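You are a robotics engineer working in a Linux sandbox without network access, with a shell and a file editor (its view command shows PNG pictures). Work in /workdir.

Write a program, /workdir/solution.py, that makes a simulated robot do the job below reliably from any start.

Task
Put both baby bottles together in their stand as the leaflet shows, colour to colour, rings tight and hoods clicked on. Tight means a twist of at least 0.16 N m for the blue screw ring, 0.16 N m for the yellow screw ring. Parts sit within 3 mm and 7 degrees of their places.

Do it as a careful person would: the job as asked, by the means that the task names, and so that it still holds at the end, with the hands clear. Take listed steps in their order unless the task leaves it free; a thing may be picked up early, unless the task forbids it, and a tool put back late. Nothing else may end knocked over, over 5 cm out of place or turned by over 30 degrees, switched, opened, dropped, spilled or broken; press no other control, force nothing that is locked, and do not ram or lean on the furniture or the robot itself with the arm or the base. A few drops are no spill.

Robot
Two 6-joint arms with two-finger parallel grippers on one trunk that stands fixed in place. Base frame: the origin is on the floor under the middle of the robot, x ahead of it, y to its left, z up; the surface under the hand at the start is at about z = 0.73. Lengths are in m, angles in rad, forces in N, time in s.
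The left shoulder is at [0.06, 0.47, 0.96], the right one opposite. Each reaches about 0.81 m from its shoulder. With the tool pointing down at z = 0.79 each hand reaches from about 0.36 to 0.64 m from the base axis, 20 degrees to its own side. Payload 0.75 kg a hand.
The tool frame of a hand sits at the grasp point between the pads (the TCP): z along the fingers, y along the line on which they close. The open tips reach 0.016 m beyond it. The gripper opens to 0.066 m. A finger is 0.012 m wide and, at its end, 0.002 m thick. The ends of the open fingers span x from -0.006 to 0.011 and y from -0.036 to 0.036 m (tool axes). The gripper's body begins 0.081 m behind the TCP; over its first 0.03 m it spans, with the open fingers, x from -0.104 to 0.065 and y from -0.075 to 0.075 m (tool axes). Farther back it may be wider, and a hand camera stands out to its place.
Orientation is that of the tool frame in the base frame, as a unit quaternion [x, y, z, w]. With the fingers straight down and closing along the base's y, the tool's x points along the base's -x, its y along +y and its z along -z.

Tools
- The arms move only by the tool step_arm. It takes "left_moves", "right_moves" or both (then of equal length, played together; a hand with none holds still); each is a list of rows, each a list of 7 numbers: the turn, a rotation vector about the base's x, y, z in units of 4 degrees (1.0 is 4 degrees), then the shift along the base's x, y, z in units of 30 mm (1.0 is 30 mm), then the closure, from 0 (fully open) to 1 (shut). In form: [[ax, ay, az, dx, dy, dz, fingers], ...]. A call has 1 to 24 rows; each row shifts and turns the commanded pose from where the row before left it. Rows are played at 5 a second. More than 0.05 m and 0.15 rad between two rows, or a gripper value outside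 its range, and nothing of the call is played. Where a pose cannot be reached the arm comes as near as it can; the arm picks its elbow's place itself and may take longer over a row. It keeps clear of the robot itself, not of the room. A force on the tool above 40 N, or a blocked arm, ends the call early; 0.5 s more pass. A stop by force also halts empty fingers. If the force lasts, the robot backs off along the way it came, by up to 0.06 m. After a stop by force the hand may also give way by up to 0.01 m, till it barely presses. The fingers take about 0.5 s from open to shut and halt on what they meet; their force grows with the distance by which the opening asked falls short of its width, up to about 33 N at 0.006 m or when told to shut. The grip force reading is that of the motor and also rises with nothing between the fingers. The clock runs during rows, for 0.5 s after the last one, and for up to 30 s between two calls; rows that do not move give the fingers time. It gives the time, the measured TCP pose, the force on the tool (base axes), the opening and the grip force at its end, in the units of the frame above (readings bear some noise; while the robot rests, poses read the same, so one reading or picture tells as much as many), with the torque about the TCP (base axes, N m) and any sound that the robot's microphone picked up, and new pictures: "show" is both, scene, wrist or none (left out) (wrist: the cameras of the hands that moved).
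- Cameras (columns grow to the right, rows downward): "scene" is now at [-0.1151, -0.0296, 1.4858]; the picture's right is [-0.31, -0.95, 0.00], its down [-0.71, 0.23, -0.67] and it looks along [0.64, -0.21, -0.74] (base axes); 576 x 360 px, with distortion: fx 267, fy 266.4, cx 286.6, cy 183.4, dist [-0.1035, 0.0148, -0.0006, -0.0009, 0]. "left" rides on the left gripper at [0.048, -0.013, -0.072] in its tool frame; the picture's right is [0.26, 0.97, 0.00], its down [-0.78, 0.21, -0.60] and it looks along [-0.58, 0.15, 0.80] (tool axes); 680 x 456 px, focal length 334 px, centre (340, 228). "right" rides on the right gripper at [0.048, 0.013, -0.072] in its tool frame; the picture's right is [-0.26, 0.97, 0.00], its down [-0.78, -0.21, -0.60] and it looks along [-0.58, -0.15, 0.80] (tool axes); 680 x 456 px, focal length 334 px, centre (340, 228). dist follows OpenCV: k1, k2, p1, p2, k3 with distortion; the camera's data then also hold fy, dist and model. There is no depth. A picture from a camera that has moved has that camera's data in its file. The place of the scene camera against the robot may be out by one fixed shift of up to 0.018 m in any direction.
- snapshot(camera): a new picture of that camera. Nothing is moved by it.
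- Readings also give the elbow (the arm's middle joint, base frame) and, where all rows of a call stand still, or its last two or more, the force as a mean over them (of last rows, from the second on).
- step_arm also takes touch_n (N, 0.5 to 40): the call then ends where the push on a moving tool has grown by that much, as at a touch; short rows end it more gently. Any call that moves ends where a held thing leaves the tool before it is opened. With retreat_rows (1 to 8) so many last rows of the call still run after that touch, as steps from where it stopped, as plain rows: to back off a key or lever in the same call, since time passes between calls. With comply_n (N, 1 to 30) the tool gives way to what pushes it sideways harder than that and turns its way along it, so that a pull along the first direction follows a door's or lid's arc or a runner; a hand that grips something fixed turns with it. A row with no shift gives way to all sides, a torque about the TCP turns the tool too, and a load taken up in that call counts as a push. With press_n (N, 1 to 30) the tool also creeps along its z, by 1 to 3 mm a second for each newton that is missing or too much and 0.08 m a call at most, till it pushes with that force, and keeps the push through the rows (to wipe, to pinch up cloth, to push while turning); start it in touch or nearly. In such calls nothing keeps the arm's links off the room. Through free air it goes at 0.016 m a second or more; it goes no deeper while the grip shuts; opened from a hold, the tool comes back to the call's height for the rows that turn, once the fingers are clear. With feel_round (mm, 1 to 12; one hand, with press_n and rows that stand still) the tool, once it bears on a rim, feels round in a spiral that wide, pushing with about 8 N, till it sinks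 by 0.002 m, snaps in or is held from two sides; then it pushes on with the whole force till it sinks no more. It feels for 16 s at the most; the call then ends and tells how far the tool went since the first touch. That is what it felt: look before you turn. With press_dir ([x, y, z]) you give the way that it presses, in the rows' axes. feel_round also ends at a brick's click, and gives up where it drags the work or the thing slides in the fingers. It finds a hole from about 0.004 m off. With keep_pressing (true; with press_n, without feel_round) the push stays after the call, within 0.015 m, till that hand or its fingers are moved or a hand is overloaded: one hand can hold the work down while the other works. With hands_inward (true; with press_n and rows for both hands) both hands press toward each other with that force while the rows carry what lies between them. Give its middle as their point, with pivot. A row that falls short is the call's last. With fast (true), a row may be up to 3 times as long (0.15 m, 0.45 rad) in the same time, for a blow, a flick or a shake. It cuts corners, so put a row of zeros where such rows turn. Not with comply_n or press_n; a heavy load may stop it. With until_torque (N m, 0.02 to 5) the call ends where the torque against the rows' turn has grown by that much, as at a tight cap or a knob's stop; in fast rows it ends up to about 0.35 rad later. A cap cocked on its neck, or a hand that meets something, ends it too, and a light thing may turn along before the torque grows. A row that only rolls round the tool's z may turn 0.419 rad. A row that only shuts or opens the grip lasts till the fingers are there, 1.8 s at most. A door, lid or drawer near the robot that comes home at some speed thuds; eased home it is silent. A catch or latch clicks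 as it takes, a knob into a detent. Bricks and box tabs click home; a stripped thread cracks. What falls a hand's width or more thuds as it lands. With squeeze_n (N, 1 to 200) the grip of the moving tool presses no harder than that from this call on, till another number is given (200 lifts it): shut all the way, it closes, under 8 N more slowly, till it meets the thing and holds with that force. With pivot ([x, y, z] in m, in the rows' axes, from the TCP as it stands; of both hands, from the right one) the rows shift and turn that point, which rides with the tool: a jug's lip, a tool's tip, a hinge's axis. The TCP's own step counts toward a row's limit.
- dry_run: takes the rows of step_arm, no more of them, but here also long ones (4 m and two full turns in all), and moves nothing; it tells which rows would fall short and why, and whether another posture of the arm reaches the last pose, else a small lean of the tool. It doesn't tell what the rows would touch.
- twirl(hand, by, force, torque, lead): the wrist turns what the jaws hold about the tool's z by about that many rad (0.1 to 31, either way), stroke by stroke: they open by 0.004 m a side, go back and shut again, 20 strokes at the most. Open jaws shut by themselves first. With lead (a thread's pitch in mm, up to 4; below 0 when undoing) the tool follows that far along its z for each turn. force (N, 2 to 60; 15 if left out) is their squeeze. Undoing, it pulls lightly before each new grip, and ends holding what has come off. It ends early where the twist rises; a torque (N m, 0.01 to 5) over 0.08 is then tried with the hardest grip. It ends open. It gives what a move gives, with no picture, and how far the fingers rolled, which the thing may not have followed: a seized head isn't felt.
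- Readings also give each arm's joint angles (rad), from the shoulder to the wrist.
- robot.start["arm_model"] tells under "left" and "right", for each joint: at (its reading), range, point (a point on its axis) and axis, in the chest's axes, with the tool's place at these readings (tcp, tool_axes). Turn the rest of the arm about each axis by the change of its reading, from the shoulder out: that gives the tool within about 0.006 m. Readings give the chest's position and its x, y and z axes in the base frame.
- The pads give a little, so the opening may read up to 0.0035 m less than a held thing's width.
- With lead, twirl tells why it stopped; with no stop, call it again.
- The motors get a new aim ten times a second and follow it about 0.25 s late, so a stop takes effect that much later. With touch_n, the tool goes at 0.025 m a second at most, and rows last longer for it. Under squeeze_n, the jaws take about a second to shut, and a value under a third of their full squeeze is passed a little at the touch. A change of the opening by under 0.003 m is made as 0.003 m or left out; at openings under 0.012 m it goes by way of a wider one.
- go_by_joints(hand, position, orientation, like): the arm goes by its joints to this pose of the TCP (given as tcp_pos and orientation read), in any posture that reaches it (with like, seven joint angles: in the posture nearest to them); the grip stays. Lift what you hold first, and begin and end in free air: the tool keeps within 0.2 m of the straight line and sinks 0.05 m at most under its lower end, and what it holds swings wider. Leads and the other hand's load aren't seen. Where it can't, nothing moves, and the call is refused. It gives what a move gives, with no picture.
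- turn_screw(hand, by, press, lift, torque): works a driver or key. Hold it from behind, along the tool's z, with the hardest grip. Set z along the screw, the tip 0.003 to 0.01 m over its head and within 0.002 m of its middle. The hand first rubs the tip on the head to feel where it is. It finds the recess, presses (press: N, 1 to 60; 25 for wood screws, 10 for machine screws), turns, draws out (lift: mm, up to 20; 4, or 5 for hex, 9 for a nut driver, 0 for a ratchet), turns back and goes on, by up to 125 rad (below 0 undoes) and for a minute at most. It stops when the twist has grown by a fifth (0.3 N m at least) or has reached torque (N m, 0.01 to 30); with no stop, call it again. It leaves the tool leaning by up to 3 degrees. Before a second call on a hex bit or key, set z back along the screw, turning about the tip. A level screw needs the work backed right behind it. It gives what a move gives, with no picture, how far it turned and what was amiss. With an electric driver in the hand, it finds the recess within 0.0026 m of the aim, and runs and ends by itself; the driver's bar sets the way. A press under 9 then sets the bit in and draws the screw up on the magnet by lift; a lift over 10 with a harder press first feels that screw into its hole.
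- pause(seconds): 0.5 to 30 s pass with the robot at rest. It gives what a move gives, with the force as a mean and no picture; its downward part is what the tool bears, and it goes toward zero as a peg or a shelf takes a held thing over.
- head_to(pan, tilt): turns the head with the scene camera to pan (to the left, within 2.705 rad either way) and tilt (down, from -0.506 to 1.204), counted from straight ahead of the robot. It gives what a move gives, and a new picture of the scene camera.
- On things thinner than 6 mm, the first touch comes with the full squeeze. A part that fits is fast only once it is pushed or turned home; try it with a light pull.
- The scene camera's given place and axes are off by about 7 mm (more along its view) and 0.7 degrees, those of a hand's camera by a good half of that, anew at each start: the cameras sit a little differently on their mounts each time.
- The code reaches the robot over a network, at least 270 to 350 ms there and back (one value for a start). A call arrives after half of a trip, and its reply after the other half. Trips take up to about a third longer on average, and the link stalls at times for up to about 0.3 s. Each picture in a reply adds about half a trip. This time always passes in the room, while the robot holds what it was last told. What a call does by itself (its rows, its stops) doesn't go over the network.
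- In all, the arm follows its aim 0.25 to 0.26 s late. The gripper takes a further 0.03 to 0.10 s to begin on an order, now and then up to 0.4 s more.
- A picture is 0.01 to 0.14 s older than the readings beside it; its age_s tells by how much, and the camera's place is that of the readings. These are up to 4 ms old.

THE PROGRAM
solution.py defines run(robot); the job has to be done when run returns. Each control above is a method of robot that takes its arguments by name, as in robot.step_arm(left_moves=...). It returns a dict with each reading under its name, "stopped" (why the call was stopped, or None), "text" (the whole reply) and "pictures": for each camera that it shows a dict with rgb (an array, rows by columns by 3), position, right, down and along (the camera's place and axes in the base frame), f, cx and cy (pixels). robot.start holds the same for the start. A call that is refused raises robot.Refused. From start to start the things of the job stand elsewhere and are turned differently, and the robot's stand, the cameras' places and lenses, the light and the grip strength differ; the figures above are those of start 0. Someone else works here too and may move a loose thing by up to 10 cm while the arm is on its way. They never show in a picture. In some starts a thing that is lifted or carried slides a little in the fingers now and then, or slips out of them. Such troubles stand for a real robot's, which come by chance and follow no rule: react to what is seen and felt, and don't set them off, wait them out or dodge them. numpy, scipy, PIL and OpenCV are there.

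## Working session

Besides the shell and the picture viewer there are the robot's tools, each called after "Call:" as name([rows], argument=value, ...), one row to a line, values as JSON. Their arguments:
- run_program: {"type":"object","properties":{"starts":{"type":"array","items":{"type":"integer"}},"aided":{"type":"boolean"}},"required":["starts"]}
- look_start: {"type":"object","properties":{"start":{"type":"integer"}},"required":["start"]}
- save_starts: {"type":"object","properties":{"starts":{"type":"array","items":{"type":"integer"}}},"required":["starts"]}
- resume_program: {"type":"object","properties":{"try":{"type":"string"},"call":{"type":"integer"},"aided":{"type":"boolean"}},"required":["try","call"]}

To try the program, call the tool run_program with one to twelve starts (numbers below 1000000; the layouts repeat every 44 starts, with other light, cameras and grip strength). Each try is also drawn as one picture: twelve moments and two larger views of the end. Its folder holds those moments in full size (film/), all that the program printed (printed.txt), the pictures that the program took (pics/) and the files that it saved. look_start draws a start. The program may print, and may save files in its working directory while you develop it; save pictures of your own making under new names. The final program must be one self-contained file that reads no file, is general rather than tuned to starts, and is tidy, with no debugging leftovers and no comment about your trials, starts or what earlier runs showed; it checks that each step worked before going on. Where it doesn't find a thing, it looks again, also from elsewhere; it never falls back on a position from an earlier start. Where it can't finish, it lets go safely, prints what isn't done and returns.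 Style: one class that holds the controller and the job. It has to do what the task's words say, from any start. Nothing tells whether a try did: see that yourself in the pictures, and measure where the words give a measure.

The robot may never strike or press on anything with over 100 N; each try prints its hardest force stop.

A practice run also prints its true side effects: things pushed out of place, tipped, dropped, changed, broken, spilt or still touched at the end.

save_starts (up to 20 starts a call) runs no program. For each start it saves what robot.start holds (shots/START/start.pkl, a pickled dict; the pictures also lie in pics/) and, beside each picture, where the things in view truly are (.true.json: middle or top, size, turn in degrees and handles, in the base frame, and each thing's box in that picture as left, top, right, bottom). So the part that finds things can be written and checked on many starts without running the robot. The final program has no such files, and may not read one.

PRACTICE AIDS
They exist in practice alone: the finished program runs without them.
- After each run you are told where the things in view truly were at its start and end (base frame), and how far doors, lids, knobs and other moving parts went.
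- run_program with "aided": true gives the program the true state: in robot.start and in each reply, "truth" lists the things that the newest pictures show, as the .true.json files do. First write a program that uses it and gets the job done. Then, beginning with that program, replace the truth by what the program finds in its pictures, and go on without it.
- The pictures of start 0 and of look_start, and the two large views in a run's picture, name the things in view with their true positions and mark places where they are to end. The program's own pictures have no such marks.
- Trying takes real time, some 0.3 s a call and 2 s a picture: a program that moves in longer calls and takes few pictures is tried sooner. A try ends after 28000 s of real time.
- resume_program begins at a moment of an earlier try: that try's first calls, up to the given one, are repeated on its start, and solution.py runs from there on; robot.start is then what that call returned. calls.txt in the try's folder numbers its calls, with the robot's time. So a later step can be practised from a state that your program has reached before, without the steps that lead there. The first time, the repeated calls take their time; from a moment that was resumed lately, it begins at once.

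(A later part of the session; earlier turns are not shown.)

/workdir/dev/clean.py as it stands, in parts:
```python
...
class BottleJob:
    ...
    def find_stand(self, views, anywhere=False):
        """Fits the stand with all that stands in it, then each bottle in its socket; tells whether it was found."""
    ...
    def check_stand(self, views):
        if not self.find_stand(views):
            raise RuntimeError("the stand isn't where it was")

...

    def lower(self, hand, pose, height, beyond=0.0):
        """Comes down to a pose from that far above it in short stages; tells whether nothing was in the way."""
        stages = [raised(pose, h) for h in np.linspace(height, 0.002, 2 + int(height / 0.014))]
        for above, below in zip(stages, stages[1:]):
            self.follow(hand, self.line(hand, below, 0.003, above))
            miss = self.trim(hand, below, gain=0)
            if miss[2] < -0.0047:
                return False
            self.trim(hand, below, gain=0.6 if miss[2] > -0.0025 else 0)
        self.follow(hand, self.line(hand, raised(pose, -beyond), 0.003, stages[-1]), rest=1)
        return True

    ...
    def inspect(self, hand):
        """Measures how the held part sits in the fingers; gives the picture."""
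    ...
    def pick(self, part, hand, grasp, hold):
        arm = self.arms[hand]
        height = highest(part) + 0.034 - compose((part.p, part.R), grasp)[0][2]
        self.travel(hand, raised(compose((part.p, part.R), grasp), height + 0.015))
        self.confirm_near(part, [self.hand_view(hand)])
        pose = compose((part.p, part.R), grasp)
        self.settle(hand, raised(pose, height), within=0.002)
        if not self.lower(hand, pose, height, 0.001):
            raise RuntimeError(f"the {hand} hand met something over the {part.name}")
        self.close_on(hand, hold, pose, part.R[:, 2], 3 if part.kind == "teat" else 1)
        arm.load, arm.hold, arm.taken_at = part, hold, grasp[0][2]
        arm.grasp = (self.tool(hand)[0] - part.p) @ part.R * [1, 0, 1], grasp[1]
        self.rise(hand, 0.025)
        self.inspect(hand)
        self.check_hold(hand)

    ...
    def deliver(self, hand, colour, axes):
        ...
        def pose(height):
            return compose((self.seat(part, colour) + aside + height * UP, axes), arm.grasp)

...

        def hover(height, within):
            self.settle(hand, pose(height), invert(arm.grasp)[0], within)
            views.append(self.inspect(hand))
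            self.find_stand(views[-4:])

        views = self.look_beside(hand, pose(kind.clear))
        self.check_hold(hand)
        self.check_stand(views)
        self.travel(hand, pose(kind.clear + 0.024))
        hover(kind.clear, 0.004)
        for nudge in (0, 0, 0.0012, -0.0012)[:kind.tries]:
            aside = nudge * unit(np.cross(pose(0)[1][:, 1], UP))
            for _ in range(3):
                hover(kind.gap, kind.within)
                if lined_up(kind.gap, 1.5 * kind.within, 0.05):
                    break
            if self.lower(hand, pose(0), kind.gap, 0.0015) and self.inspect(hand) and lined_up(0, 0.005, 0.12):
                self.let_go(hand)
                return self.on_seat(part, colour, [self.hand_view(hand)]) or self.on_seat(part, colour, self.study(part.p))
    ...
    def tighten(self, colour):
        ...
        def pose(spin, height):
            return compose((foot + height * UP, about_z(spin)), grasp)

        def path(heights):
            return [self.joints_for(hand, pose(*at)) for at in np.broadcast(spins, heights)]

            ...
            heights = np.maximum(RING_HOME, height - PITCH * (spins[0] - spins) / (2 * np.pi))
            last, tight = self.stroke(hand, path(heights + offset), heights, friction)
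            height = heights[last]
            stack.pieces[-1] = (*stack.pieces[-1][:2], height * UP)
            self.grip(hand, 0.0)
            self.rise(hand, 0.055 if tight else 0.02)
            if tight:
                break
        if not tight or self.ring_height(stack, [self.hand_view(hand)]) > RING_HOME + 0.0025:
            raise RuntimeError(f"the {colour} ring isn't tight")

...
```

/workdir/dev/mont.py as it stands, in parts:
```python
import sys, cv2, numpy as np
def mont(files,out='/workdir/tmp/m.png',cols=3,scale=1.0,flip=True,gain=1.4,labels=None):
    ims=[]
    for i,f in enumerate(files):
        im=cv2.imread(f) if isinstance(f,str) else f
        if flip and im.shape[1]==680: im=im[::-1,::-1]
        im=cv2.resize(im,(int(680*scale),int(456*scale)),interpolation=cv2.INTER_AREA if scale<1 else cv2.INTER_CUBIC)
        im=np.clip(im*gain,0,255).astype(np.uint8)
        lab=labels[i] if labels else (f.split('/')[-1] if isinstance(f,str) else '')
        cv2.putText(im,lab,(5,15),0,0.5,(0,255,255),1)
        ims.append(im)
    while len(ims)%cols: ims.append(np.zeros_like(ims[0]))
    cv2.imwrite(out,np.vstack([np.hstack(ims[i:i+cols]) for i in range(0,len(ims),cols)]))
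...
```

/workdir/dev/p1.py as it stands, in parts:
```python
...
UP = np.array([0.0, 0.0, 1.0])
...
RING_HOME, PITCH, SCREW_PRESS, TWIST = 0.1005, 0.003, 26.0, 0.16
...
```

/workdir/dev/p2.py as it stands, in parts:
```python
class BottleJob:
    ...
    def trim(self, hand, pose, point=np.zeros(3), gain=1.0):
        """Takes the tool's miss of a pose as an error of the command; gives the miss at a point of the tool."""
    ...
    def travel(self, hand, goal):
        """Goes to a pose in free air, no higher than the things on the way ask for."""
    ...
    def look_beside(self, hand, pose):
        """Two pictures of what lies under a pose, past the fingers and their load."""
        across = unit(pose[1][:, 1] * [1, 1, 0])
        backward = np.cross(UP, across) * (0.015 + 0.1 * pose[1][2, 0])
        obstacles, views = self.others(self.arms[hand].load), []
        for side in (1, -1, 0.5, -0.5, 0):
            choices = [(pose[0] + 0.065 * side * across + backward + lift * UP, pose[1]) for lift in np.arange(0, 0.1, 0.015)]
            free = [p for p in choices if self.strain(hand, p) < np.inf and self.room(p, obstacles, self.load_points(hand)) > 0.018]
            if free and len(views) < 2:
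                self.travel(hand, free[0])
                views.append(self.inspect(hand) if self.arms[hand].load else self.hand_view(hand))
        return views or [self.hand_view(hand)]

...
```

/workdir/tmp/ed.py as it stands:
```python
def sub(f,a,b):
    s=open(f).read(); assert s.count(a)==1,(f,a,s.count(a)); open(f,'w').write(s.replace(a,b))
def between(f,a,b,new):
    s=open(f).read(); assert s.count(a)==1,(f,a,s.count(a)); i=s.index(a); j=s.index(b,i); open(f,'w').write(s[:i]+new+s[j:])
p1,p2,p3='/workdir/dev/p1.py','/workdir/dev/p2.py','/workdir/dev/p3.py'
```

```bash
cd /workdir; cat > tmp/e1.py <<'E'
import sys; sys.path.insert(0,'/workdir/tmp')
from ed import *
sub(p2,'''            choices = [(pose[0] + 0.065 * side * across + backward + lift * UP, pose[1]) for lift in np.arange(0, 0.1, 0.015)]
''','''            choices = [(pose[0] + 0.065 * side * across + share * backward + lift * UP, pose[1])
                       for share in (1, 0, -1) for lift in np.arange(0, 0.1, 0.015)]
''')
sub(p3,'''    def lower(self, hand, pose, height, beyond=0.0):
        """Comes down to a pose from that far above it in short stages; tells whether nothing was in the way."""''',
'''    def lower(self, hand, pose, height, beyond=0.0, lag=0.0047):
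        """Comes down to a pose from that far above it in short stages; tells whether the hand kept up within the lag."""''')
sub(p3,'''            if miss[2] < -0.0047:
                return False
            self.trim(hand, below, gain=0.6 if miss[2] > -0.0025 else 0)''','''            if miss[2] < -lag:
                return False
            self.trim(hand, below, gain=0.6 if miss[2] > -0.55 * lag else 0)''')
sub(p3,"if not self.lower(hand, pose, height, 0.001):","if not self.lower(hand, pose, height, 0.001, lag=0.009):")
sub(p3,'''            views.append(self.inspect(hand))
            self.find_stand(views[-4:])
''','''            views.append(self.inspect(hand))
            return self.find_stand(views[-4:])
''')
sub(p3,'''        self.check_stand(views)
        self.travel(hand, pose(kind.clear + 0.024))
        hover(kind.clear, 0.004)
''','''        seen = self.find_stand(views)
        self.travel(hand, pose(kind.clear + 0.024))
        if not hover(kind.clear, 0.004) and not seen:
            self.check_stand(views[-1:])
''')
sub(p3,"> RING_HOME + 0.0025:","> RING_HOME + 0.0042:")
E
python3 tmp/e1.py; cat dev/build.py; ls dev; cat dev/r_*.py | head -80; cat tmp/plan.py; grep -h "      stand " runs/037*/notes.txt | awk '{print $2}' | sort | uniq -c | tr '\n' ' '
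```

```text
import sys, re, os
d='/workdir/dev/'
parts=[open(d+f).read() for f in ('p1.py','p2.py','p3.py') if os.path.exists(d+f)]
s=''.join(parts)
open(d+'job.py','w').write(s+'\n\n'+open(d+'dbg2.py').read())
clean=''.join(l for l in s.splitlines(True) if not l.rstrip().endswith('#D'))
open(d+'clean.py','w').write(clean)
if len(sys.argv)>1:
    if sys.argv[1]=='clean': open('/workdir/solution.py','w').write(clean)
    else: open('/workdir/solution.py','w').write(open(d+'job.py').read()+(open(d+sys.argv[1]).read() if sys.argv[1]!='debug' else ''))
__pycache__
ba.py
base.py
build.py
clean.py
core.py
dbg.py
dbg2.py
exp.py
job.py
kin.py
mont.py
p1.py
p2.py
p3.py
r_dry.py
r_survey.py
refit.py
vis.py
def run(robot):
    J = BottleJob(robot); J.calls = 0
    J.board.p = np.array([.42, -.1, .73])
    for hand in ("left", "right"): J.follow(hand, J.sweep(hand, J.joints(hand), J.joints_for(hand, (PARK[hand], tool_axes(0, 0)))), 1)
    hand = "right"
    shown = set()
    for lean, spin, z in ((0, 0, .76), (0, 0, .8), (0, 0, .88), (.3, 0, .76), (0, 1.2, .76), (0, -1.2, .76)):
        for y in (-.45, -.3, -.15, 0, .08):
            s = ""
            for x in (.16, .19, .22, .25, .28, .31):
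                p = np.array([x, y, z]); pose = p, tool_axes(bearing(hand, p) + spin, lean)
                if J.strain(hand, pose) == np.inf: s += " -"; continue
                rows = []; at = J.arms[hand].aim
                for to in ((np.array([.33, y, .95]), pose[1]), raised(pose, .05), pose):
                    rows.append([*(np.r_[turn_of(to[1] @ at[1].T), to[0] - at[0]] / np.repeat([np.radians(4), .03], 3)).tolist(), 0]); at = to
                r = robot.dry_run(right_moves=rows); t = r["text"] if isinstance(r, dict) else str(r)
                bad = "short" in t and "no row" not in t.lower()
                s += " X" if bad else " ."
                J.note(f"{lean} {spin} {np.round(p, 2)} {t[:400]!r}")
            print(lean, spin, z, y, s)
def run(robot):
    J=BottleJob(robot); J.only_survey=True; t0=time.process_time()
    try: J.survey()
    except SystemExit: pass
    J.note(f'cpu {time.process_time()-t0:.1f}')
import sys; sys.path.insert(0,'dev'); sys.path.insert(0,'tmp')
from job import *
from lay import truth
robot=SimpleNamespace(start=pickle.load(open('shots/0/start.pkl','rb')))
def world(i):
    J=BottleJob(robot); J.note=lambda t:None
    ts=truth(i); used=[]
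    def find(kind,colour):
        for x in ts:
            if x['name'].endswith(TRUE_NAME[kind]) and (kind in('teat','stand','board') or x['name'].startswith(colour)) and not any(u['name']==x['name'] and np.linalg.norm(np.subtract(u['centre'],x['centre']))<.01 for u in used):
                used.append(x); return x
    for t in [J.board,J.stand]+J.loose:
        x=find(t.kind,t.colour)
        if x is None: continue
        t.p=np.r_[x['centre'][:2],x['foot_top_z'][0]]
        if t.kind in('stand','board'): t.R=about_z(np.radians(x['yaw']+90))
        elif x['tilt']>5:
            t.R=about_z(-np.pi/2 if x['tilt']<40 else 0)@about_y(np.radians(x['tilt'])); t.p=np.array(x['centre'])-t.R[:,2]*t.shape.height/2
        J.things.append(t)
    J.loose=[t for t in J.loose if J.knows(t)]
    return J
if __name__=='__main__':
  for i in eval(sys.argv[1]):
    J=world(i); s=f'{i}: '; t0=time.process_time()
    for kind,colour in ORDER:
        if not any(p.kind==kind and p.colour in(colour,'tan') for p in J.loose) or (kind=='teat' and sum(p.kind=='teat' for p in J.loose)<2):
            t=make_thing(kind,'tan' if kind=='teat' else colour,[.3,-.55-.001*len(s),.73]); J.loose.append(t); J.things.append(t); s+='? '
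    for kind,colour in ORDER:
            try:
                for leg in range(8):
                    part,bottle,early=J.next_part(kind,colour); part.shifted|=early
                    s+=('*' if early else '')+part.kind[0]+':'
                    (hand,grasp,hold),(part.p,part.R),_=J.plan(part,bottle,early)
                    J.arms[hand].load,J.arms[hand].grasp,J.arms[hand].hold=part,grasp,hold
                    _,frame,seated=J.plan(part,bottle,early,hand); J.arms[hand].load=None; s+='!'*(hold.bother>0)
                    s+=f"{hand[0].upper()}{np.pi-tilt_of(grasp[1]):.1f}"+('' if seated else '> ')
                    part.p,part.R=frame
                    if seated: break
            except RuntimeError as e: s+='FAIL'; part=J.part_for(kind,colour)
            s+=' '; J.loose=[p for p in J.loose if p is not part]
            if kind=='bottle':
                part.p,part.R=J.seat(part,colour),np.eye(3); J.stacks[colour]=part; J.forget(part); J.things.append(part)
            else: J.forget(part); J.stacks[colour].pieces.append((part.shape,part.colour,PARTS[kind].seat*UP))
    print(s,f'{time.process_time()-t0:.0f}s',flush=True)
      3 0.00       1 0.50       1 0.62       2 0.66       3 0.67       3 0.68       5 0.69       5 0.70       6 0.71       6 0.72       8 0.73       9 0.74      11 0.75      15 0.76      15 0.77      20 0.78      15 0.79      10 0.80      12 0.81      10 0.82      16 0.83       9 0.84      15 0.85      13 0.86      10 0.87       5 0.88       3 0.89       3 0.90       1 0.96       1 1.00 
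```

```bash
cd /workdir; python3 dev/build.py debug; python3 -c "
import ast,sys; ast.parse(open('solution.py').read()); print('ok')"
```

```text
ok
```

Call:
run_program(starts=[9,21,27,34,38,42], aided=true)

```text
start 9: the program ran to its end; ended at 2170 s after 857 calls; force stops 0; side effects: none; picture: runs/038_start9/film.png
truly, at the start (base frame, m): blue baby bottle middle [0.556, 0.19, 0.796], turned -122.0 degrees; bottle teat middle [0.364, -0.043, 0.764], turned -63.0 degrees; yellow baby bottle middle [0.501, -0.164, 0.796], turned -177.0 degrees; bottle teat middle [0.406, -0.208, 0.764], turned 17.0 degrees; blue screw ring middle [0.608, -0.18, 0.75], turned 116.0 degrees; blue bottle hood middle [0.48, 0.217, 0.764], turned 90.0 degrees; yellow screw ring middle [0.377, 0.062, 0.75], turned -73.0 degrees; yellow bottle hood middle [0.474, -0.32, 0.759], turned -150.0 degrees; green draining board middle [0.47, -0.015, 0.735], turned -90.0 degrees; bottle stand middle [0.5, -0.015, 0.759], turned -90.0 degrees
truly, at the end (base frame, m): blue baby bottle middle [0.503, 0.039, 0.804], turned -178.0 degrees; yellow baby bottle middle [0.501, -0.07, 0.804], turned 169.0 degrees; bottle teat middle [0.5, -0.07, 0.878], turned 29.0 degrees; blue screw ring middle [0.503, 0.039, 0.859], turned -26.0 degrees; blue bottle hood middle [0.503, 0.039, 0.887], turned 57.0 degrees; yellow screw ring middle [0.501, -0.07, 0.859], turned -144.0 degrees; yellow bottle hood middle [0.501, -0.07, 0.887], turned -24.0 degrees
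Trouble: the tan teat didn't go into its seat
Trouble: the tan teat isn't where it was
Trouble: the yellow ring didn't go into its seat
Trouble: the yellow hood didn't go into its seat
Trouble: the yellow hood didn't go into its seat
Both bottles are together in the stand.

start 21: the program ran to its end; ended at 905 s after 344 calls; force stops 0; side effects: yellow ring is still touched; picture: runs/038_start21/film.png
truly, at the start (base frame, m): blue baby bottle middle [0.56, 0.206, 0.796], turned -65.0 degrees; bottle teat middle [0.358, -0.069, 0.764], turned -60.0 degrees; yellow baby bottle middle [0.546, -0.101, 0.796], turned -156.0 degrees; bottle teat middle [0.43, -0.168, 0.764], turned 140.0 degrees; blue screw ring middle [0.461, -0.323, 0.74], turned -64.0 degrees; blue bottle hood middle [0.549, 0.079, 0.764], turned -114.0 degrees; yellow screw ring middle [0.44, 0.181, 0.75], turned 151.0 degrees; yellow bottle hood middle [0.365, -0.318, 0.759], turned 84.0 degrees; bottle stand middle [0.45, -0.015, 0.759], turned -90.0 degrees; green draining board middle [0.42, -0.015, 0.735], turned -90.0 degrees
truly, at the end (base frame, m): blue baby bottle middle [0.449, 0.04, 0.804], turned -101.0 degrees; bottle teat middle [0.449, 0.04, 0.878], turned -59.0 degrees; yellow baby bottle middle [0.45, -0.069, 0.804], turned -136.0 degrees; bottle teat middle [0.45, -0.069, 0.878], turned 125.0 degrees; blue screw ring middle [0.449, 0.04, 0.859], turned -106.0 degrees; blue bottle hood middle [0.549, 0.079, 0.764], turned -114.0 degrees; yellow screw ring middle [0.435, 0.182, 0.763], turned 151.0 degrees; yellow bottle hood middle [0.365, -0.318, 0.759], turned 84.0 degrees; bottle stand middle [0.45, -0.015, 0.759], turned -90.0 degrees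; green draining board middle [0.42, -0.015, 0.735], turned -90.0 degrees; bottle leaflet middle [0.73, -0.082, 0.863], turned -93.0 degrees
Trouble: no grip brings the yellow ring to its place
Trouble: there is no room for the yellow ring
Trouble: there is no room for the yellow ring
Trouble: there is no room for the yellow ring
debug stop

start 27: the program ran to its end; ended at 1401 s after 558 calls; force stops 0; side effects: none; picture: runs/038_start27/film.png
truly, at the start (base frame, m): blue baby bottle middle [0.542, -0.096, 0.796], turned -100.0 degrees; bottle teat middle [0.331, 0.149, 0.764], turned 92.0 degrees; yellow baby bottle middle [0.549, 0.043, 0.796], turned 90.0 degrees; bottle teat middle [0.338, 0.001, 0.764], turned -149.0 degrees; blue screw ring middle [0.503, -0.306, 0.748], turned 77.0 degrees; blue bottle hood middle [0.487, 0.22, 0.764], turned 173.0 degrees; yellow screw ring middle [0.476, -0.179, 0.75], turned -124.0 degrees; yellow bottle hood middle [0.313, -0.15, 0.764], turned 26.0 degrees; bottle stand middle [0.45, -0.015, 0.759], turned -90.0 degrees; green draining board middle [0.42, -0.015, 0.735], turned -90.0 degrees; bottle leaflet middle [0.724, -0.035, 0.863], turned -92.0 degrees
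truly, at the end (base frame, m): blue baby bottle middle [0.45, 0.039, 0.804], turned -124.0 degrees; yellow baby bottle middle [0.449, -0.071, 0.804], turned 126.0 degrees; blue screw ring middle [0.45, 0.039, 0.859], turned 44.0 degrees; blue bottle hood middle [0.45, 0.039, 0.887], turned 157.0 degrees; yellow screw ring middle [0.449, -0.071, 0.859], turned 54.0 degrees; yellow bottle hood middle [0.449, -0.071, 0.887], turned 10.0 degrees
Both bottles are together in the stand.

start 34: the program ran to its end; ended at 1517 s after 586 calls; force stops 0; side effects: none; picture: runs/038_start34/film.png
truly, at the start (base frame, m): blue baby bottle middle [0.556, 0.028, 0.796], turned -114.0 degrees; bottle teat middle [0.32, -0.144, 0.764], turned 69.0 degrees; yellow baby bottle middle [0.561, -0.233, 0.796], turned 12.0 degrees; bottle teat middle [0.453, -0.029, 0.764], turned -180.0 degrees; blue screw ring middle [0.436, -0.314, 0.75], turned 77.0 degrees; blue bottle hood middle [0.553, -0.082, 0.764], turned -125.0 degrees; yellow screw ring middle [0.319, 0.047, 0.75], turned -40.0 degrees; yellow bottle hood middle [0.491, -0.442, 0.764], turned 142.0 degrees; bottle stand middle [0.45, -0.165, 0.759], turned -90.0 degrees; green draining board middle [0.42, -0.165, 0.735], turned -90.0 degrees; bottle leaflet middle [0.723, -0.246, 0.863], turned -91.0 degrees
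truly, at the end (base frame, m): blue baby bottle middle [0.448, -0.111, 0.804], turned 173.0 degrees; yellow baby bottle middle [0.449, -0.221, 0.804], turned -40.0 degrees; blue screw ring middle [0.448, -0.111, 0.859], turned -126.0 degrees; blue bottle hood middle [0.448, -0.111, 0.887], turned -111.0 degrees; yellow screw ring middle [0.449, -0.221, 0.859], turned 90.0 degrees; yellow bottle hood middle [0.449, -0.221, 0.887], turned 171.0 degrees
Both bottles are together in the stand.

start 38: the program ran to its end; ended at 2153 s after 838 calls; force stops 0; side effects: none; picture: runs/038_start38/film.png
truly, at the start (base frame, m): blue baby bottle middle [0.57, 0.171, 0.796], turned 149.0 degrees; bottle teat middle [0.599, -0.067, 0.764], turned 82.0 degrees; yellow baby bottle middle [0.532, -0.236, 0.796], turned -15.0 degrees; bottle teat middle [0.413, -0.361, 0.76], turned 82.0 degrees; blue screw ring middle [0.362, -0.119, 0.75], turned 82.0 degrees; blue bottle hood middle [0.367, 0.15, 0.764], turned 88.0 degrees; yellow screw ring middle [0.448, 0.089, 0.75], turned 118.0 degrees; yellow bottle hood middle [0.53, -0.359, 0.761], turned 66.0 degrees; green draining board middle [0.47, -0.065, 0.735], turned -90.0 degrees; bottle stand middle [0.5, -0.065, 0.759], turned -90.0 degrees
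truly, at the end (base frame, m): blue baby bottle middle [0.565, -0.008, 0.804], turned 126.0 degrees; yellow baby bottle middle [0.528, -0.111, 0.804], turned -80.0 degrees; bottle teat middle [0.528, -0.111, 0.878], turned 135.0 degrees; blue screw ring middle [0.565, -0.008, 0.859], turned 115.0 degrees; blue bottle hood middle [0.565, -0.008, 0.887], turned -151.0 degrees; yellow screw ring middle [0.528, -0.111, 0.859], turned 29.0 degrees; yellow bottle hood middle [0.528, -0.111, 0.887], turned 142.0 degrees
Trouble: the right arm stopped short: stopped in row 1 (right hand): the held thing left the tool; the commanded pose is now the measured one
Trouble: the left hand's fingers didn't close on their part
Trouble: the left hand's fingers didn't close on their part
Trouble: the right arm stopped short: out of reach
Both bottles are together in the stand.

start 42: the program ran to its end; ended at 1406 s after 567 calls; force stops 0; side effects: none; picture: runs/038_start42/film.png
truly, at the start (base frame, m): blue baby bottle middle [0.488, 0.187, 0.796], turned 100.0 degrees; bottle teat middle [0.278, -0.024, 0.764], turned 50.0 degrees; yellow baby bottle middle [0.408, -0.209, 0.796], turned -89.0 degrees; bottle teat middle [0.513, 0.009, 0.764], turned -38.0 degrees; blue screw ring middle [0.331, -0.206, 0.75], turned -162.0 degrees; blue bottle hood middle [0.38, 0.217, 0.764], turned 90.0 degrees; yellow screw ring middle [0.303, 0.171, 0.75], turned 118.0 degrees; yellow bottle hood middle [0.43, -0.307, 0.761], turned -105.0 degrees; bottle stand middle [0.4, -0.015, 0.759], turned -90.0 degrees; green draining board middle [0.37, -0.015, 0.735], turned -90.0 degrees; bottle leaflet middle [0.695, 0.057, 0.863], turned -95.0 degrees
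truly, at the end (base frame, m): blue baby bottle middle [0.399, 0.039, 0.804], turned 46.0 degrees; bottle teat middle [0.398, -0.069, 0.878], turned -89.0 degrees; yellow baby bottle middle [0.399, -0.07, 0.804], turned 167.0 degrees; blue screw ring middle [0.399, 0.039, 0.859], turned -63.0 degrees; blue bottle hood middle [0.399, 0.039, 0.887], turned 90.0 degrees; yellow screw ring middle [0.399, -0.07, 0.859], turned 125.0 degrees; yellow bottle hood middle [0.399, -0.07, 0.887], turned -63.0 degrees
Both bottles are together in the stand.
```

```bash
cd /workdir; cat > tmp/tr.sh <<'E'
#!/bin/bash
# usage: tr.sh RUN [lines before] [extra exclusion]
grep -v "guess\|confirm \|turn [0-9]${3}" runs/$1/notes.txt | cut -c1-180 | awk -v n=${2:-10} '/!!/{for(i=NR-n;i<NR;i++) if(i>last) print a[i]; print; print "-----"; last=NR} {a[NR]=$0}'
E
chmod +x tmp/tr.sh; tmp/tr.sh 038_start21 14
```

```text
      gripped 0.0466 33.3
      stand 0.84 True moved [ 1.  -0.2 -1. ] yaw -0.2
   ring 0.95 height 100.8 -> 102.5 TRUE z 0.849 rel 355 bottle -101.0 [0.449, 0.04, 0.804] stand yaw -90.0
== put the ring for the yellow socket in place  call 330 t=864.9 cpu 47
   plan yellow ring->yellow left lean 0.00 low 0.003 cost 0.01+0.61 from [0.444 0.173 0.741] to [ 0.307 -0.001  0.74 ] tilt 0.00 early False
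      near yellow ring 0.96 moved [-0.3  0.1  1.7]
      settle 0 miss [-1.5  1.8 -3.1] 0.009
      settle 1 miss [-0.4 -0.5 -0.4] 0.008
      lower 25 miss [ 0.1 -1.   0.7] F [1.7, -0.6, 2.6] w 0.0659
      lower 13 miss [ 1.3 -1.   1.8] F [-0.9, 2.5, 1.6] w 0.0659
      lower 2 miss [ 1.6 -0.8  0.9] F [-1.2, 2.4, 2.4] w 0.0659
      lowered miss [ 2.9 -1.2  2.9] F [-6.1, 4.2, 1.6] w 0.0659
      gripped 0.0529 32.7
      held 0.97 w 0.0529 foot [-1.   0.  16.1] -> [-3.1 -0.2 16.4] axis [-0.  0. -1.] -> [ 0.025 -0.001 -1.   ]
  !! no grip brings the yellow ring to its place t=904.6 calls=344
-----
  !! there is no room for the yellow ring t=904.6 calls=344
-----
  !! there is no room for the yellow ring t=904.6 calls=344
-----
  !! there is no room for the yellow ring t=904.6 calls=344
-----
```

```bash
cd /workdir; tmp/tr.sh 038_start9 26
```

```text
      settle 0 miss [-2.1 -1.7 -1. ] 0.003
      settle 1 miss [ 0.8 -1.4  1.1] 0.003
      settle 2 miss [ 0.2 -0.1  0.9] 0.004
      held 0.91 w 0.0269 foot [ 5.8 -0.4 27.8] -> [ 5.6 -0.4 27.8] axis [-0.416  0.013 -0.909] -> [-0.429  0.013 -0.903]
      stand 0.84 True moved [-0.1 -0.1 -0.1] yaw 0.6
      lined up 0.011 [-0.3  0.3 -0.3] tilt 0.013 TRUE d [0. 0.] z 0.863 tilt 3 mine z 0.8642
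      lower 2 miss [-0.6  0.8 -1.4] F [3.1, -2.0, 4.6] w 0.0269
      lowered miss [-1.4  1.5 -3.1] F [2.3, -1.5, 6.7] w 0.0269
      held 0.93 w 0.0269 foot [ 5.6 -0.4 27.8] -> [ 4.9 -0.4 27.8] axis [-0.429  0.013 -0.903] -> [-0.384  0.008 -0.923]
      lined up 0 [ 2.1 -2.3  3.6] tilt 0.065 TRUE d [ 0. -1.] z 0.854 tilt 8 mine z 0.8571
      settle 0 miss [ 2.1 -0.6  4.2] 0.009
      settle 1 miss [-2.2  0.2 -4.1] 0.005
      settle 2 miss [ 0.1  1.4 -1.3] 0.003
      settle 3 miss [-0.3 -0.6 -2.2] 0.006
      held 0.96 w 0.0269 foot [ 4.9 -0.4 27.8] -> [ 3.8 -0.4 27.9] axis [-0.384  0.008 -0.923] -> [-0.32   0.007 -0.947]
      stand 0.89 True moved [-0.1 -0.4 -0.4] yaw 0.9
      lined up 0.011 [1.7 0.1 2.2] tilt 0.073 TRUE d [1. 1.] z 0.864 tilt 7 mine z 0.8667
      settle 0 miss [ 0.6 -0.4  2.4] 0.007
      settle 1 miss [-0.5  0.2 -0.8] 0.008
      held 0.97 w 0.0269 foot [ 3.8 -0.4 27.9] -> [ 3.8 -0.4 27.9] axis [-0.32   0.007 -0.947] -> [-0.319  0.007 -0.948]
      stand 0.91 True moved [-0.1  0.3 -0. ] yaw 0.9
      lined up 0.011 [ 0.4 -0.3  0.4] tilt 0.006 TRUE d [ 1. -1.] z 0.864 tilt 3 mine z 0.8648
      lower 2 miss [-0.8  0.9 -1.4] F [1.7, -0.7, 4.5] w 0.0269
      lowered miss [-0.4  0.3 -3.3] F [-2.3, 3.2, 5.8] w 0.0269
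      held 0.97 w 0.0269 foot [ 3.8 -0.4 27.9] -> [ 1.9 -0.3 28.4] axis [-0.319  0.007 -0.948] -> [-0.214  0.007 -0.977]
      lined up 0 [ 2.  -1.9  3.4] tilt 0.117 TRUE d [-1.  1.] z 0.854 tilt 9 mine z 0.8569
  !! the tan teat didn't go into its seat t=441.4 calls=170
-----
      settle 0 miss [-1.1 -2.3 -0. ] 0.004
      held 0.92 w 0.0269 foot [ 6.4 -0.2 27.6] -> [ 6.5 -0.2 27.6] axis [-0.374  0.003 -0.927] -> [-0.37   0.003 -0.929]
      stand 0.83 True moved [-0.5 -0.2  0.2] yaw 0.9
      settle 0 miss [-1.6 -2.5  0.1] 0.002
      settle 1 miss [ 1.7 -1.2  6.3] 0.012
      settle 2 miss [-0.7  2.8 -5. ] 0.004
      settle 3 miss [ 0.3 -0.7 -1.4] 0.008
      settle 4 miss [0.5 0.4 0.1] 0.004
      held 0.89 w 0.0259 foot [ 6.5 -0.2 27.6] -> [ 9.2 -0.6 32.4] axis [-0.37   0.003 -0.929] -> [-0.402  0.001 -0.915]
      stand 0.81 True moved [-0.1  0.   0. ] yaw 0.8
      lined up 0.011 [-1.6 -0.1 -5.9] tilt 0.040 TRUE d [-1.  0.] z 0.858 tilt 2 mine z 0.8597
      settle 0 miss [ 0.9 -0.2  1.3] 0.010
      settle 1 miss [-0.3  2.1 -0.8] 0.005
      settle 2 miss [ 0.1 -0.  -1.2] 0.003
      held 0.89 w 0.0259 foot [ 9.2 -0.6 32.4] -> [ 9.9 -0.7 32. ] axis [-0.402  0.001 -0.915] -> [-0.418 -0.    -0.908]
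      stand 0.85 True moved [-0.  -0.2  0.3] yaw 0.9
      lined up 0.011 [-0.4  0.7  0.5] tilt 0.022 TRUE d [0. 0.] z 0.865 tilt 2 mine z 0.8667
      lower 2 miss [0.3 0.3 1.5] F [1.0, 0.3, 2.4] w 0.0259
      lowered miss [-0.1  0.8  0.2] F [-0.1, 0.6, 4.5] w 0.0259
      held 0.89 w 0.0259 foot [ 9.9 -0.7 32. ] -> [ 9.7 -0.5 32.5] axis [-0.418 -0.    -0.908] -> [-0.436 -0.001 -0.9  ]
      lined up 0 [ 0.4 -0.9 -0.7] tilt 0.022 TRUE d [ 0. -1.] z 0.854 tilt 1 mine z 0.8545
      stand 0.83 True moved [ 1.  -0.2 -1.5] yaw 0.8
   on seat 0.98 [-0.2  0.2  1.1] tilt 0.008 TRUE d [1. 0.] z 0.854 tilt 0 mine z 0.8545
== put the teat for the yellow socket in place  call 215 t=553.2 cpu 44
   plan tan teat->yellow right lean 0.20 low 0.0135 cost 0.10+0.18 from [ 0.404 -0.203  0.742] to [ 0.497 -0.062  0.853] tilt 0.00 early False
      near tan teat 0.00 moved [0. 0. 0.]
  !! the tan teat isn't where it was t=569.3 calls=220
-----
      lined up 0.013 [0.1 0.6 2.4] tilt 0.053 TRUE d [1. 1.] z 0.869 tilt 2 mine z 0.8708
      settle 0 miss [ 0.  -0.2  1.4] 0.004
      held 0.96 w 0.0528 foot [-0.7  0.1 26.9] -> [-0.6  0.1 26.8] axis [-0.33   0.001 -0.944] -> [-0.333  0.001 -0.943]
      stand 0.76 True moved [-0.1 -0.1  0.3] yaw -1.2
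      lined up 0.013 [-0.2 -0.3 -1.9] tilt 0.006 TRUE d [1. 0.] z 0.866 tilt 1 mine z 0.8667
      lower 2 miss [-1.7 -1.1 -4.5] F [0.8, 2.5, 6.6] w 0.0531
      lowered miss [-2.  -1.7 -5.8] F [0.2, 0.5, 7.5] w 0.0531
      held 0.97 w 0.0531 foot [-0.6  0.1 26.8] -> [ 1.1  0.2 26.5] axis [-0.333  0.001 -0.943] -> [-0.452  0.001 -0.892]
      lined up 0 [0.9 0.4 3.3] tilt 0.119 TRUE d [2. 1.] z 0.854 tilt 7 mine z 0.8590
      settle 0 miss [ 0.3  0.6 -2.6] 0.008
      settle 1 miss [0.2 0.1 1.1] 0.008
      held 0.97 w 0.0528 foot [ 1.1  0.2 26.5] -> [ 0.4  0.1 26.6] axis [-0.452  0.001 -0.892] -> [-0.402  0.001 -0.916]
      stand 0.78 True moved [-0.1 -0.6  0.3] yaw -1.5
      lined up 0.013 [ 1.4  1.3 -1.7] tilt 0.058 TRUE d [-1. -1.] z 0.865 tilt 3 mine z 0.8675
      settle 0 miss [ 1.2 -0.1  2.1] 0.006
      settle 1 miss [-1.1  0.9 -1.8] 0.005
      settle 2 miss [-0.4  0.1 -0.3] 0.005
      held 0.97 w 0.0528 foot [ 0.4  0.1 26.6] -> [ 0.3  0.1 26.5] axis [-0.402  0.001 -0.916] -> [-0.388  0.001 -0.922]
      stand 0.77 True moved [ 0.7  0.7 -0.7] yaw -0.8
      lined up 0.013 [-1.7 -1.1  1. ] tilt 0.017 TRUE d [-2. -2.] z 0.868 tilt 1 mine z 0.8694
      settle 0 miss [0.6 0.1 0.3] 0.005
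      settle 1 miss [-0.4  0.1  1.3] 0.004
      held 0.96 w 0.0528 foot [ 0.3  0.1 26.5] -> [ 0.1  0.2 26.6] axis [-0.388  0.001 -0.922] -> [-0.378  0.    -0.926]
      stand 0.79 True moved [-0.  -0.1 -0.2] yaw -0.8
      lined up 0.013 [ 0.6  0.1 -1.4] tilt 0.012 TRUE d [ 0. -1.] z 0.866 tilt 1 mine z 0.8668
      lower 2 miss [-1.2 -0.3 -5.5] F [-2.3, -1.0, 5.0] w 0.0528
  !! the yellow ring didn't go into its seat t=1396.1 calls=542
-----
      gripped 0.0515 9.2
      held 0.79 w 0.0515 foot [ 4.4  0.  23. ] -> [ 3.5 -0.1 24.2] axis [-0.199  0.    -0.98 ] -> [-0.199  0.003 -0.98 ]
   plan yellow hood->yellow right lean 0.20 low 0.008 cost 0.00+0.19 from [ 0.467 -0.314  0.75 ] to [ 0.497 -0.063  0.863] tilt 0.00 early False
      held 0.92 w 0.0515 foot [ 3.5 -0.1 24.2] -> [ 3.5 -0.1 23.7] axis [-0.199  0.003 -0.98 ] -> [-0.201  0.002 -0.98 ]
      held 0.82 w 0.0515 foot [ 3.5 -0.1 23.7] -> [ 3.5 -0.  24.1] axis [-0.201  0.002 -0.98 ] -> [-0.201  0.002 -0.979]
      stand 0.79 True moved [-0.8 -1.1  0.2] yaw -1.0
      settle 0 miss [ 4.8 -0.3  1.2] 0.005
      settle 1 miss [0.1 1.1 2.2] 0.010
      held 0.89 w 0.0515 foot [ 3.5 -0.  24.1] -> [ 3.5 -0.1 23.8] axis [-0.201  0.002 -0.979] -> [-0.203  0.002 -0.979]
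      stand 0.79 True moved [ 0.  -0.1 -0.1] yaw -1.1
      settle 0 miss [-1.4  0.3 -3.6] 0.007
      settle 1 miss [0.8 0.4 1.1] 0.006
      settle 2 miss [ 1.  -0.1 -0.3] 0.008
      settle 3 miss [-0.1  0.8  0. ] 0.007
      settle 4 miss [ 0.8 -0.4 -1.3] 0.008
      held 0.89 w 0.0531 foot [ 3.5 -0.1 23.8] -> [ 3.7  0.  23.5] axis [-0.203  0.002 -0.979] -> [-0.204  0.003 -0.979]
      stand 0.76 True moved [ 0.1 -0.  -0.1] yaw -1.1
      lined up 0.012 [-1.1  0.   1.3] tilt 0.006 TRUE d [-1. -1.] z 0.875 tilt 0 mine z 0.8755
      settle 0 miss [ 0.5  0.  -0.3] 0.007
      held 0.90 w 0.0531 foot [ 3.7  0.  23.5] -> [ 3.7 -0.1 23.4] axis [-0.204  0.003 -0.979] -> [-0.205  0.005 -0.979]
      stand 0.71 True moved [ 0.1  0.  -0.2] yaw -1.1
      lined up 0.012 [-0.7 -0.4  0.3] tilt 0.007 TRUE d [ 0. -1.] z 0.874 tilt 0 mine z 0.8743
      lower 2 miss [-2.4 -0.8 -4.3] F [4.0, 3.3, 8.0] w 0.0534
      lowered miss [-3.  -0.9 -4.8] F [0.1, 1.4, 7.7] w 0.0531
      held 0.71 w 0.0531 foot [ 3.7 -0.1 23.4] -> [ 4.9  0.1 23.7] axis [-0.205  0.005 -0.979] -> [-0.205  0.006 -0.979]
      lined up 0 [2.5 0.5 4.1] tilt 0.023 TRUE d [3. 0.] z 0.866 tilt 4 mine z 0.8661
  !! the yellow hood didn't go into its seat t=1918.0 calls=755
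-----
      lowered miss [-0.8  0.4  0.7] F [-2.6, -1.7, 7.4] w 0.0528
   plan yellow hood->yellow right lean 0.20 low 0.008 cost 0.07+0.18 from [ 0.391 -0.072  0.739] to [ 0.497 -0.065  0.862] tilt 0.00 early False
      near yellow hood 1.00 moved [ 0.2 -0.1  0.8]
      settle 0 miss [ 0.2 -0.8 -0.9] 0.011
      lower 46 miss [-0.1 -1.  -0.3] F [1.3, 1.1, 1.8] w 0.0659
      lower 35 miss [-0.6 -1.3  0.1] F [0.9, 1.9, 2.2] w 0.0659
      lower 24 miss [0.3 0.2 1.3] F [-0.1, -0.7, 2.2] w 0.0659
      lower 13 miss [-0.   0.6 -1.8] F [0.7, 1.8, 3.0] w 0.0659
      lower 2 miss [0.2 1.5 0.4] F [-0.7, -1.5, 1.7] w 0.0659
      lowered miss [0.7 2.3 3.5] F [-2.6, -1.7, 2.3] w 0.0659
      gripped 0.0512 7.4
      held 0.95 w 0.0512 foot [ 1.4  0.  21.5] -> [ 2.6  0.  21.8] axis [-0.199  0.    -0.98 ] -> [-0.2  -0.   -0.98]
   plan yellow hood->yellow right lean 0.20 low 0.008 cost 0.00+0.17 from [ 0.388 -0.078  0.75 ] to [ 0.497 -0.065  0.862] tilt 0.00 early False
      held 0.87 w 0.0512 foot [ 2.6  0.  21.8] -> [ 2.7 -0.  21.8] axis [-0.2  -0.   -0.98] -> [-0.202 -0.003 -0.979]
      held 0.80 w 0.0512 foot [ 2.7 -0.  21.8] -> [ 2.6  0.1 21.9] axis [-0.202 -0.003 -0.979] -> [-0.203 -0.004 -0.979]
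      stand 0.75 True moved [ 0.1  0.7 -0. ] yaw -0.8
      settle 0 miss [2.2 1.8 1.1] 0.014
      held 0.89 w 0.0512 foot [ 2.6  0.1 21.9] -> [ 2.7  0.  21.9] axis [-0.203 -0.004 -0.979] -> [-0.205 -0.004 -0.979]
      stand 0.77 True moved [ 0.1 -0.4 -0.2] yaw -0.9
      settle 0 miss [ 1.   1.5 -1. ] 0.013
      settle 1 miss [ 1.4 -0.2  1.7] 0.006
      settle 2 miss [-0.  -0.  -0.4] 0.006
      held 0.81 w 0.0525 foot [ 2.7  0.  21.9] -> [ 2.8  0.1 21.8] axis [-0.205 -0.004 -0.979] -> [-0.206 -0.003 -0.979]
      stand 0.77 True moved [-0.  -0.  -0.1] yaw -0.9
      lined up 0.012 [-0.1 -0.2  0.3] tilt 0.006 TRUE d [0. 0.] z 0.874 tilt 1 mine z 0.8741
      lower 2 miss [-2.5 -1.2 -5.1] F [2.3, 2.6, 6.7] w 0.0525
  !! the yellow hood didn't go into its seat t=2008.9 calls=792
-----
```

```bash
cd /workdir; tmp/tr.sh 038_start38 16 '\|settle'; grep -n "^==\|stand 0\|plan\|on seat\|missing" runs/038_start38/notes.txt | cut -c1-170 | head -70
```

```text
      lower 2 miss [-0.4 -0.2  0.2] F [1.6, 2.4, 1.5] w 0.0537
      lowered miss [-0.5 -0.2  0.6] F [-1.8, -1.5, 3.5] w 0.0537
      held 0.88 w 0.0537 foot [ 3.6  0.2 19.6] -> [ 3.7  0.2 19.4] axis [-0.443 -0.003 -0.896] -> [-0.43  -0.003 -0.903]
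      lined up 0 [ 0.5  0.2 -0.4] tilt 0.020 TRUE d [0. 0.] z 0.855 tilt 0 mine z 0.8559
      stand 0.82 True moved [-0.4  0.9 -0.1] yaw -2.1
   on seat 0.82 [-0.6 -0.2  0.3] tilt 0.009 TRUE d [0. 0.] z 0.855 tilt 0 mine z 0.8566
== tighten the blue ring  call 264 t=696.2 cpu 74
   stroke right lean 0.40 spins 1.34 0.26
      stand 0.88 True moved [0.9 0.2 0.1] yaw -1.4
   ring 0.86 height 107.0 -> 106.5 TRUE z 0.855 rel 352 bottle 136.0 [0.502, -0.011, 0.804] stand yaw -90.0
      stand 0.85 True moved [ 1.1 -0.7  0.2] yaw -0.1
   height 106.5 off [-0.2 -0.5  0.2] TRUE z 0.855 rel 352 bottle 136.0 [0.502, -0.011, 0.804] stand yaw -90.0
      gripped 0.0467 28.8
      stand 0.89 True moved [-0.1 -0.3  0.6] yaw -0.7
   height 106.0 off [ 0.2 -0.9  0.9] TRUE z 0.854 rel 290 bottle 137.0 [0.503, -0.011, 0.804] stand yaw -90.0
   ! t=757.7 call 289 stopped in row 1 (right hand): the held thing left the tool; the commanded pose is now the measured one []
  !! the right arm stopped short: stopped in row 1 (right hand): the held thing left the tool; the commanded pose is now the measured one t=757.7 calls=289
-----
      stand 0.77 True moved [ 6.9 20.7 -1.9] yaw -2.6
      stand 0.86 True moved [-1.2 -0.3  1.3] yaw -2.7
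   stroke left lean 0.50 spins -0.12 -1.47
      stand 0.84 True moved [ 0.1  0.1 -0.3] yaw -3.0
   ring 0.77 height 106.0 -> 105.6 TRUE z 0.854 rel 278 bottle 136.0 [0.511, 0.009, 0.804] stand yaw -92.0
      stand 0.84 True moved [-0.3 -0.3 -0.2] yaw -3.1
   height 105.6 off [-0.2 -0.3 -0.4] TRUE z 0.854 rel 278 bottle 136.0 [0.511, 0.009, 0.804] stand yaw -92.0
      gripped 0.0000 22.1
  !! the left hand's fingers didn't close on their part t=819.7 calls=314
-----
   height 104.7 off [-1.5 -0.1  0.2] TRUE z 0.853 rel 142 bottle 144.0 [0.541, 0.001, 0.804] stand yaw -102.0
      gripped 0.0465 28.8
      stand 0.85 True moved [ 0.2 -0.5  0. ] yaw -12.4
   height 104.1 off [-1.3 -0.6  0.3] TRUE z 0.853 rel 79 bottle 143.0 [0.542, 0.0, 0.804] stand yaw -102.0
      gripped 0.0469 28.8
      stand 0.85 True moved [-0.2 -1.4 -0.1] yaw -12.4
   height 103.6 off [-1.6 -1.8  0.2] TRUE z 0.852 rel 17 bottle 142.0 [0.541, -0.001, 0.804] stand yaw -103.0
      gripped 0.0529 28.9
      gripped 0.0461 29.1
      stand 0.83 True moved [ 0.5  0.6 -0.3] yaw -13.7
   height 103.1 off [ 0.2 -1.5 -0.3] TRUE z 0.852 rel 317 bottle 147.0 [0.543, -0.001, 0.804] stand yaw -103.0
      gripped 0.0530 28.6
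      gripped 0.0462 29.0
      stand 0.83 True moved [ 0.1 -0.4 -0.5] yaw -13.3
   height 102.6 off [ 0.1 -1.8 -0.8] TRUE z 0.851 rel 256 bottle 143.0 [0.542, -0.001, 0.804] stand yaw -103.0
      gripped 0.0000 22.8
  !! the left hand's fingers didn't close on their part t=1093.1 calls=419
-----
      gripped 0.0459 29.1
      stand 0.80 True moved [-2.7  0.8 -0.1] yaw -21.8
   ring 0.89 height 100.5 -> 101.6 TRUE z 0.849 rel 349 bottle 125.0 [0.564, -0.008, 0.804] stand yaw -111.0
== put the ring for the yellow socket in place  call 591 t=1523.5 cpu 86
   plan yellow ring->yellow right lean 0.60 low 0.003 cost 0.44+0.43 from [0.449 0.087 0.741] to [ 0.524 -0.113  0.856] tilt 0.00 early False
   ! t: 1545.1
left_tcp_pos: [0.2986, 0.4416, 1.0511]
left_orientation: [-0.005, 1.0, 0.023, 0.002]
left_ft_force: [1.9, -0.5, 0.8]
left_ft_torque: [-0.02, 0.0, -0.08]
left_gripper_width: 0.066
left_finger_force: 0.0
left_joint angles: [0.155, -0.391, 0.0, 1.993, -0.044, 1.543, 0.168]
left_elbow: [0.0019, 0.479, 1.26]
right_tcp_pos: [0.4507, 0.0309, 1.0948]
right_orientation: [-0.458, 0.841, 0.138, 0.2
  !! the right arm stopped short: out of reach t=1545.1 calls=597
-----
1:== look at the table  call 0 t=0.0 cpu 0
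2:      guess white stand 0.83 [ 0.498 -0.06   0.74 ] 0.00
3:      guess white stand 0.52 [0.471 0.044 0.74 ] 0.00
4:      guess white stand 0.46 [ 0.525 -0.067  0.74 ] 0.00
19:calibrate green board 0.95 white stand 0.94 blue bottle 0.92 yellow bottle 0.94 tan teat 0.93 tan teat 0.67 blue ring 0.87 yellow ring 0.90 blue hood 0.93 yellow hood 
51:calibrate green board 0.95 white stand 0.94 blue bottle 0.92 yellow bottle 0.94 tan teat 0.93 blue ring 0.88 yellow ring 0.90 blue hood 0.93 yellow hood 0.97 tan teat 
52:== put the bottle for the blue socket in place  call 45 t=125.7 cpu 32
62:   plan tan teat->blue right lean 0.60 low 0.0135 cost 0.74+1.43 from [ 0.6  -0.07  0.74] to [0.357 0.075 0.74 ] tilt 0.00 early True
75:   plan tan teat->blue right lean 0.60 low 0.0135 cost 0.00+1.43 from [ 0.597 -0.069  0.745] to [0.357 0.075 0.74 ] tilt 0.00 early True
90:   plan blue bottle->blue left lean 0.40 low 0.058 cost 0.17+0.36 from [0.572 0.168 0.74 ] to [ 0.501 -0.013  0.748] tilt 0.00 early False
103:   plan blue bottle->blue left lean 0.41 low 0.058 cost 0.00+0.35 from [0.565 0.169 0.748] to [ 0.501 -0.013  0.748] tilt 0.00 early False
106:      stand 0.70 True moved [-0.  0. -0.] yaw -0.0
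109:      stand 0.75 True moved [ 0.1 -0.1 -0.1] yaw -0.1
113:      stand 0.77 True moved [-0.   0.1  0. ] yaw -0.1
121:      stand 0.90 True moved [ 0.5 -0.5  0.3] yaw -0.3
122:   on seat 0.88 [-0.1 -0.2  1.1] tilt 0.006 TRUE d [0. 0.] z 0.748 tilt 0 mine z 0.7489
123:== put the bottle for the yellow socket in place  call 114 t=331.7 cpu 54
132:   plan yellow bottle->yellow right lean 0.20 low 0.058 cost 0.06+0.06 from [ 0.532 -0.239  0.74 ] to [ 0.501 -0.123  0.748] tilt 0.00 early False
144:   plan yellow bottle->yellow right lean 0.21 low 0.058 cost 0.00+0.06 from [ 0.526 -0.241  0.749] to [ 0.501 -0.123  0.748] tilt 0.00 early False
147:      stand 0.88 True moved [ 0.3 -0.4 -0.2] yaw -0.6
150:      stand 0.77 True moved [-0. -0.  0.] yaw -0.5
154:      stand 0.74 True moved [-0.   0.2  0.1] yaw -0.5
162:      stand 0.73 True moved [-0.4 -0.5  0.3] yaw -1.1
163:   on seat 0.96 [ 1.5 -0.2  0.8] tilt 0.003 TRUE d [0. 0.] z 0.748 tilt 0 mine z 0.7488
164:== put the teat for the blue socket in place  call 149 t=412.4 cpu 61
172:   plan tan teat->blue right lean 0.40 low 0.0135 cost 0.16+0.30 from [0.357 0.075 0.74 ] to [ 0.502 -0.014  0.854] tilt 0.00 early False
185:   plan tan teat->blue right lean 0.41 low 0.0135 cost 0.00+0.30 from [0.358 0.071 0.751] to [ 0.502 -0.014  0.854] tilt 0.00 early False
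188:      stand 0.82 True moved [0.1 0.6 0.9] yaw -1.2
191:      stand 0.85 True moved [ 0.  0. -0.] yaw -1.3
196:      stand 0.83 True moved [-0.1 -0.   0. ] yaw -1.2
202:      stand 0.63 True moved [-0.3 -0.5 -0.6] yaw -2.2
203:   on seat 0.99 [ 0.6 -0.4  1.2] tilt 0.005 TRUE d [1. 0.] z 0.854 tilt 0 mine z 0.8554
204:== put the teat for the yellow socket in place  call 186 t=503.0 cpu 65
211:   plan tan teat->yellow right lean 0.20 low 0.0135 cost 0.25+0.06 from [ 0.412 -0.352  0.736] to [ 0.499 -0.124  0.854] tilt 0.00 early False
222:   plan tan teat->yellow right lean 0.21 low 0.0135 cost 0.00+0.06 from [ 0.406 -0.353  0.754] to [ 0.499 -0.124  0.854] tilt 0.00 early False
225:      stand 0.77 True moved [ 1.2 -0.   0.3] yaw -0.4
229:      stand 0.85 True moved [-0.2 -0.3  0.2] yaw -0.5
232:      stand 0.85 True moved [-0.2  0.  -0. ] yaw -0.5
238:      stand 0.85 True moved [ 0.5  0.7 -1.1] yaw -0.4
239:   on seat 0.98 [ 0.1 -0.6  1.9] tilt 0.010 TRUE d [0. 0.] z 0.854 tilt 0 mine z 0.8554
240:== put the ring for the blue socket in place  call 226 t=601.5 cpu 70
246:   plan blue ring->blue right lean 0.40 low 0.003 cost 0.43+0.29 from [ 0.363 -0.121  0.74 ] to [ 0.503 -0.012  0.855] tilt 0.00 early False
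255:   plan blue ring->blue right lean 0.39 low 0.003 cost 0.00+0.30 from [ 0.36  -0.126  0.754] to [ 0.503 -0.012  0.855] tilt 0.00 early False
258:      stand 0.87 True moved [1.4 0.3 1.4] yaw -0.5
261:      stand 0.88 True moved [-1.5  0.2 -0. ] yaw -1.4
265:      stand 0.77 True moved [-0.5  0.1 -0.3] yaw -1.7
273:      stand 0.83 True moved [-0.2 -1.6  0.6] yaw 0.0
277:      stand 0.74 True moved [ 0.1 -0.1 -0.2] yaw -0.1
283:      stand 0.82 True moved [-0.4  0.9 -0.1] yaw -2.1
284:   on seat 0.82 [-0.6 -0.2  0.3] tilt 0.009 TRUE d [0. 0.] z 0.855 tilt 0 mine z 0.8566
285:== tighten the blue ring  call 264 t=696.2 cpu 74
291:      stand 0.88 True moved [0.9 0.2 0.1] yaw -1.4
297:      stand 0.85 True moved [ 1.1 -0.7  0.2] yaw -0.1
302:      stand 0.89 True moved [-0.1 -0.3  0.6] yaw -0.7
311:      stand 0.77 True moved [ 6.9 20.7 -1.9] yaw -2.6
312:      stand 0.86 True moved [-1.2 -0.3  1.3] yaw -2.7
314:      stand 0.84 True moved [ 0.1  0.1 -0.3] yaw -3.0
320:      stand 0.84 True moved [-0.3 -0.3 -0.2] yaw -3.1
330:      stand 0.79 True moved [23.7 -6.3 -0.9] yaw -12.7
331:      stand 0.84 True moved [-0.8  0.1  0.4] yaw -12.9
333:      stand 0.84 True moved [-0.5 -0.3  0.5] yaw -13.2
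341:      stand 0.85 True moved [ 0.1 -0.1 -0.2] yaw -13.0
350:      stand 0.80 True moved [-0.6  0.2 -0.2] yaw -12.7
362:      stand 0.82 True moved [-0.1 -0.6  0.5] yaw -12.3
367:      stand 0.85 True moved [ 0.2 -0.5  0. ] yaw -12.4
373:      stand 0.85 True moved [-0.2 -1.4 -0.1] yaw -12.4
382:      stand 0.83 True moved [ 0.5  0.6 -0.3] yaw -13.7
392:      stand 0.83 True moved [ 0.1 -0.4 -0.5] yaw -13.3
403:      stand 0.76 True moved [19.2 -4.  -0.1] yaw -19.4
404:      stand 0.86 True moved [-1.3 -0.3  0. ] yaw -19.4
```

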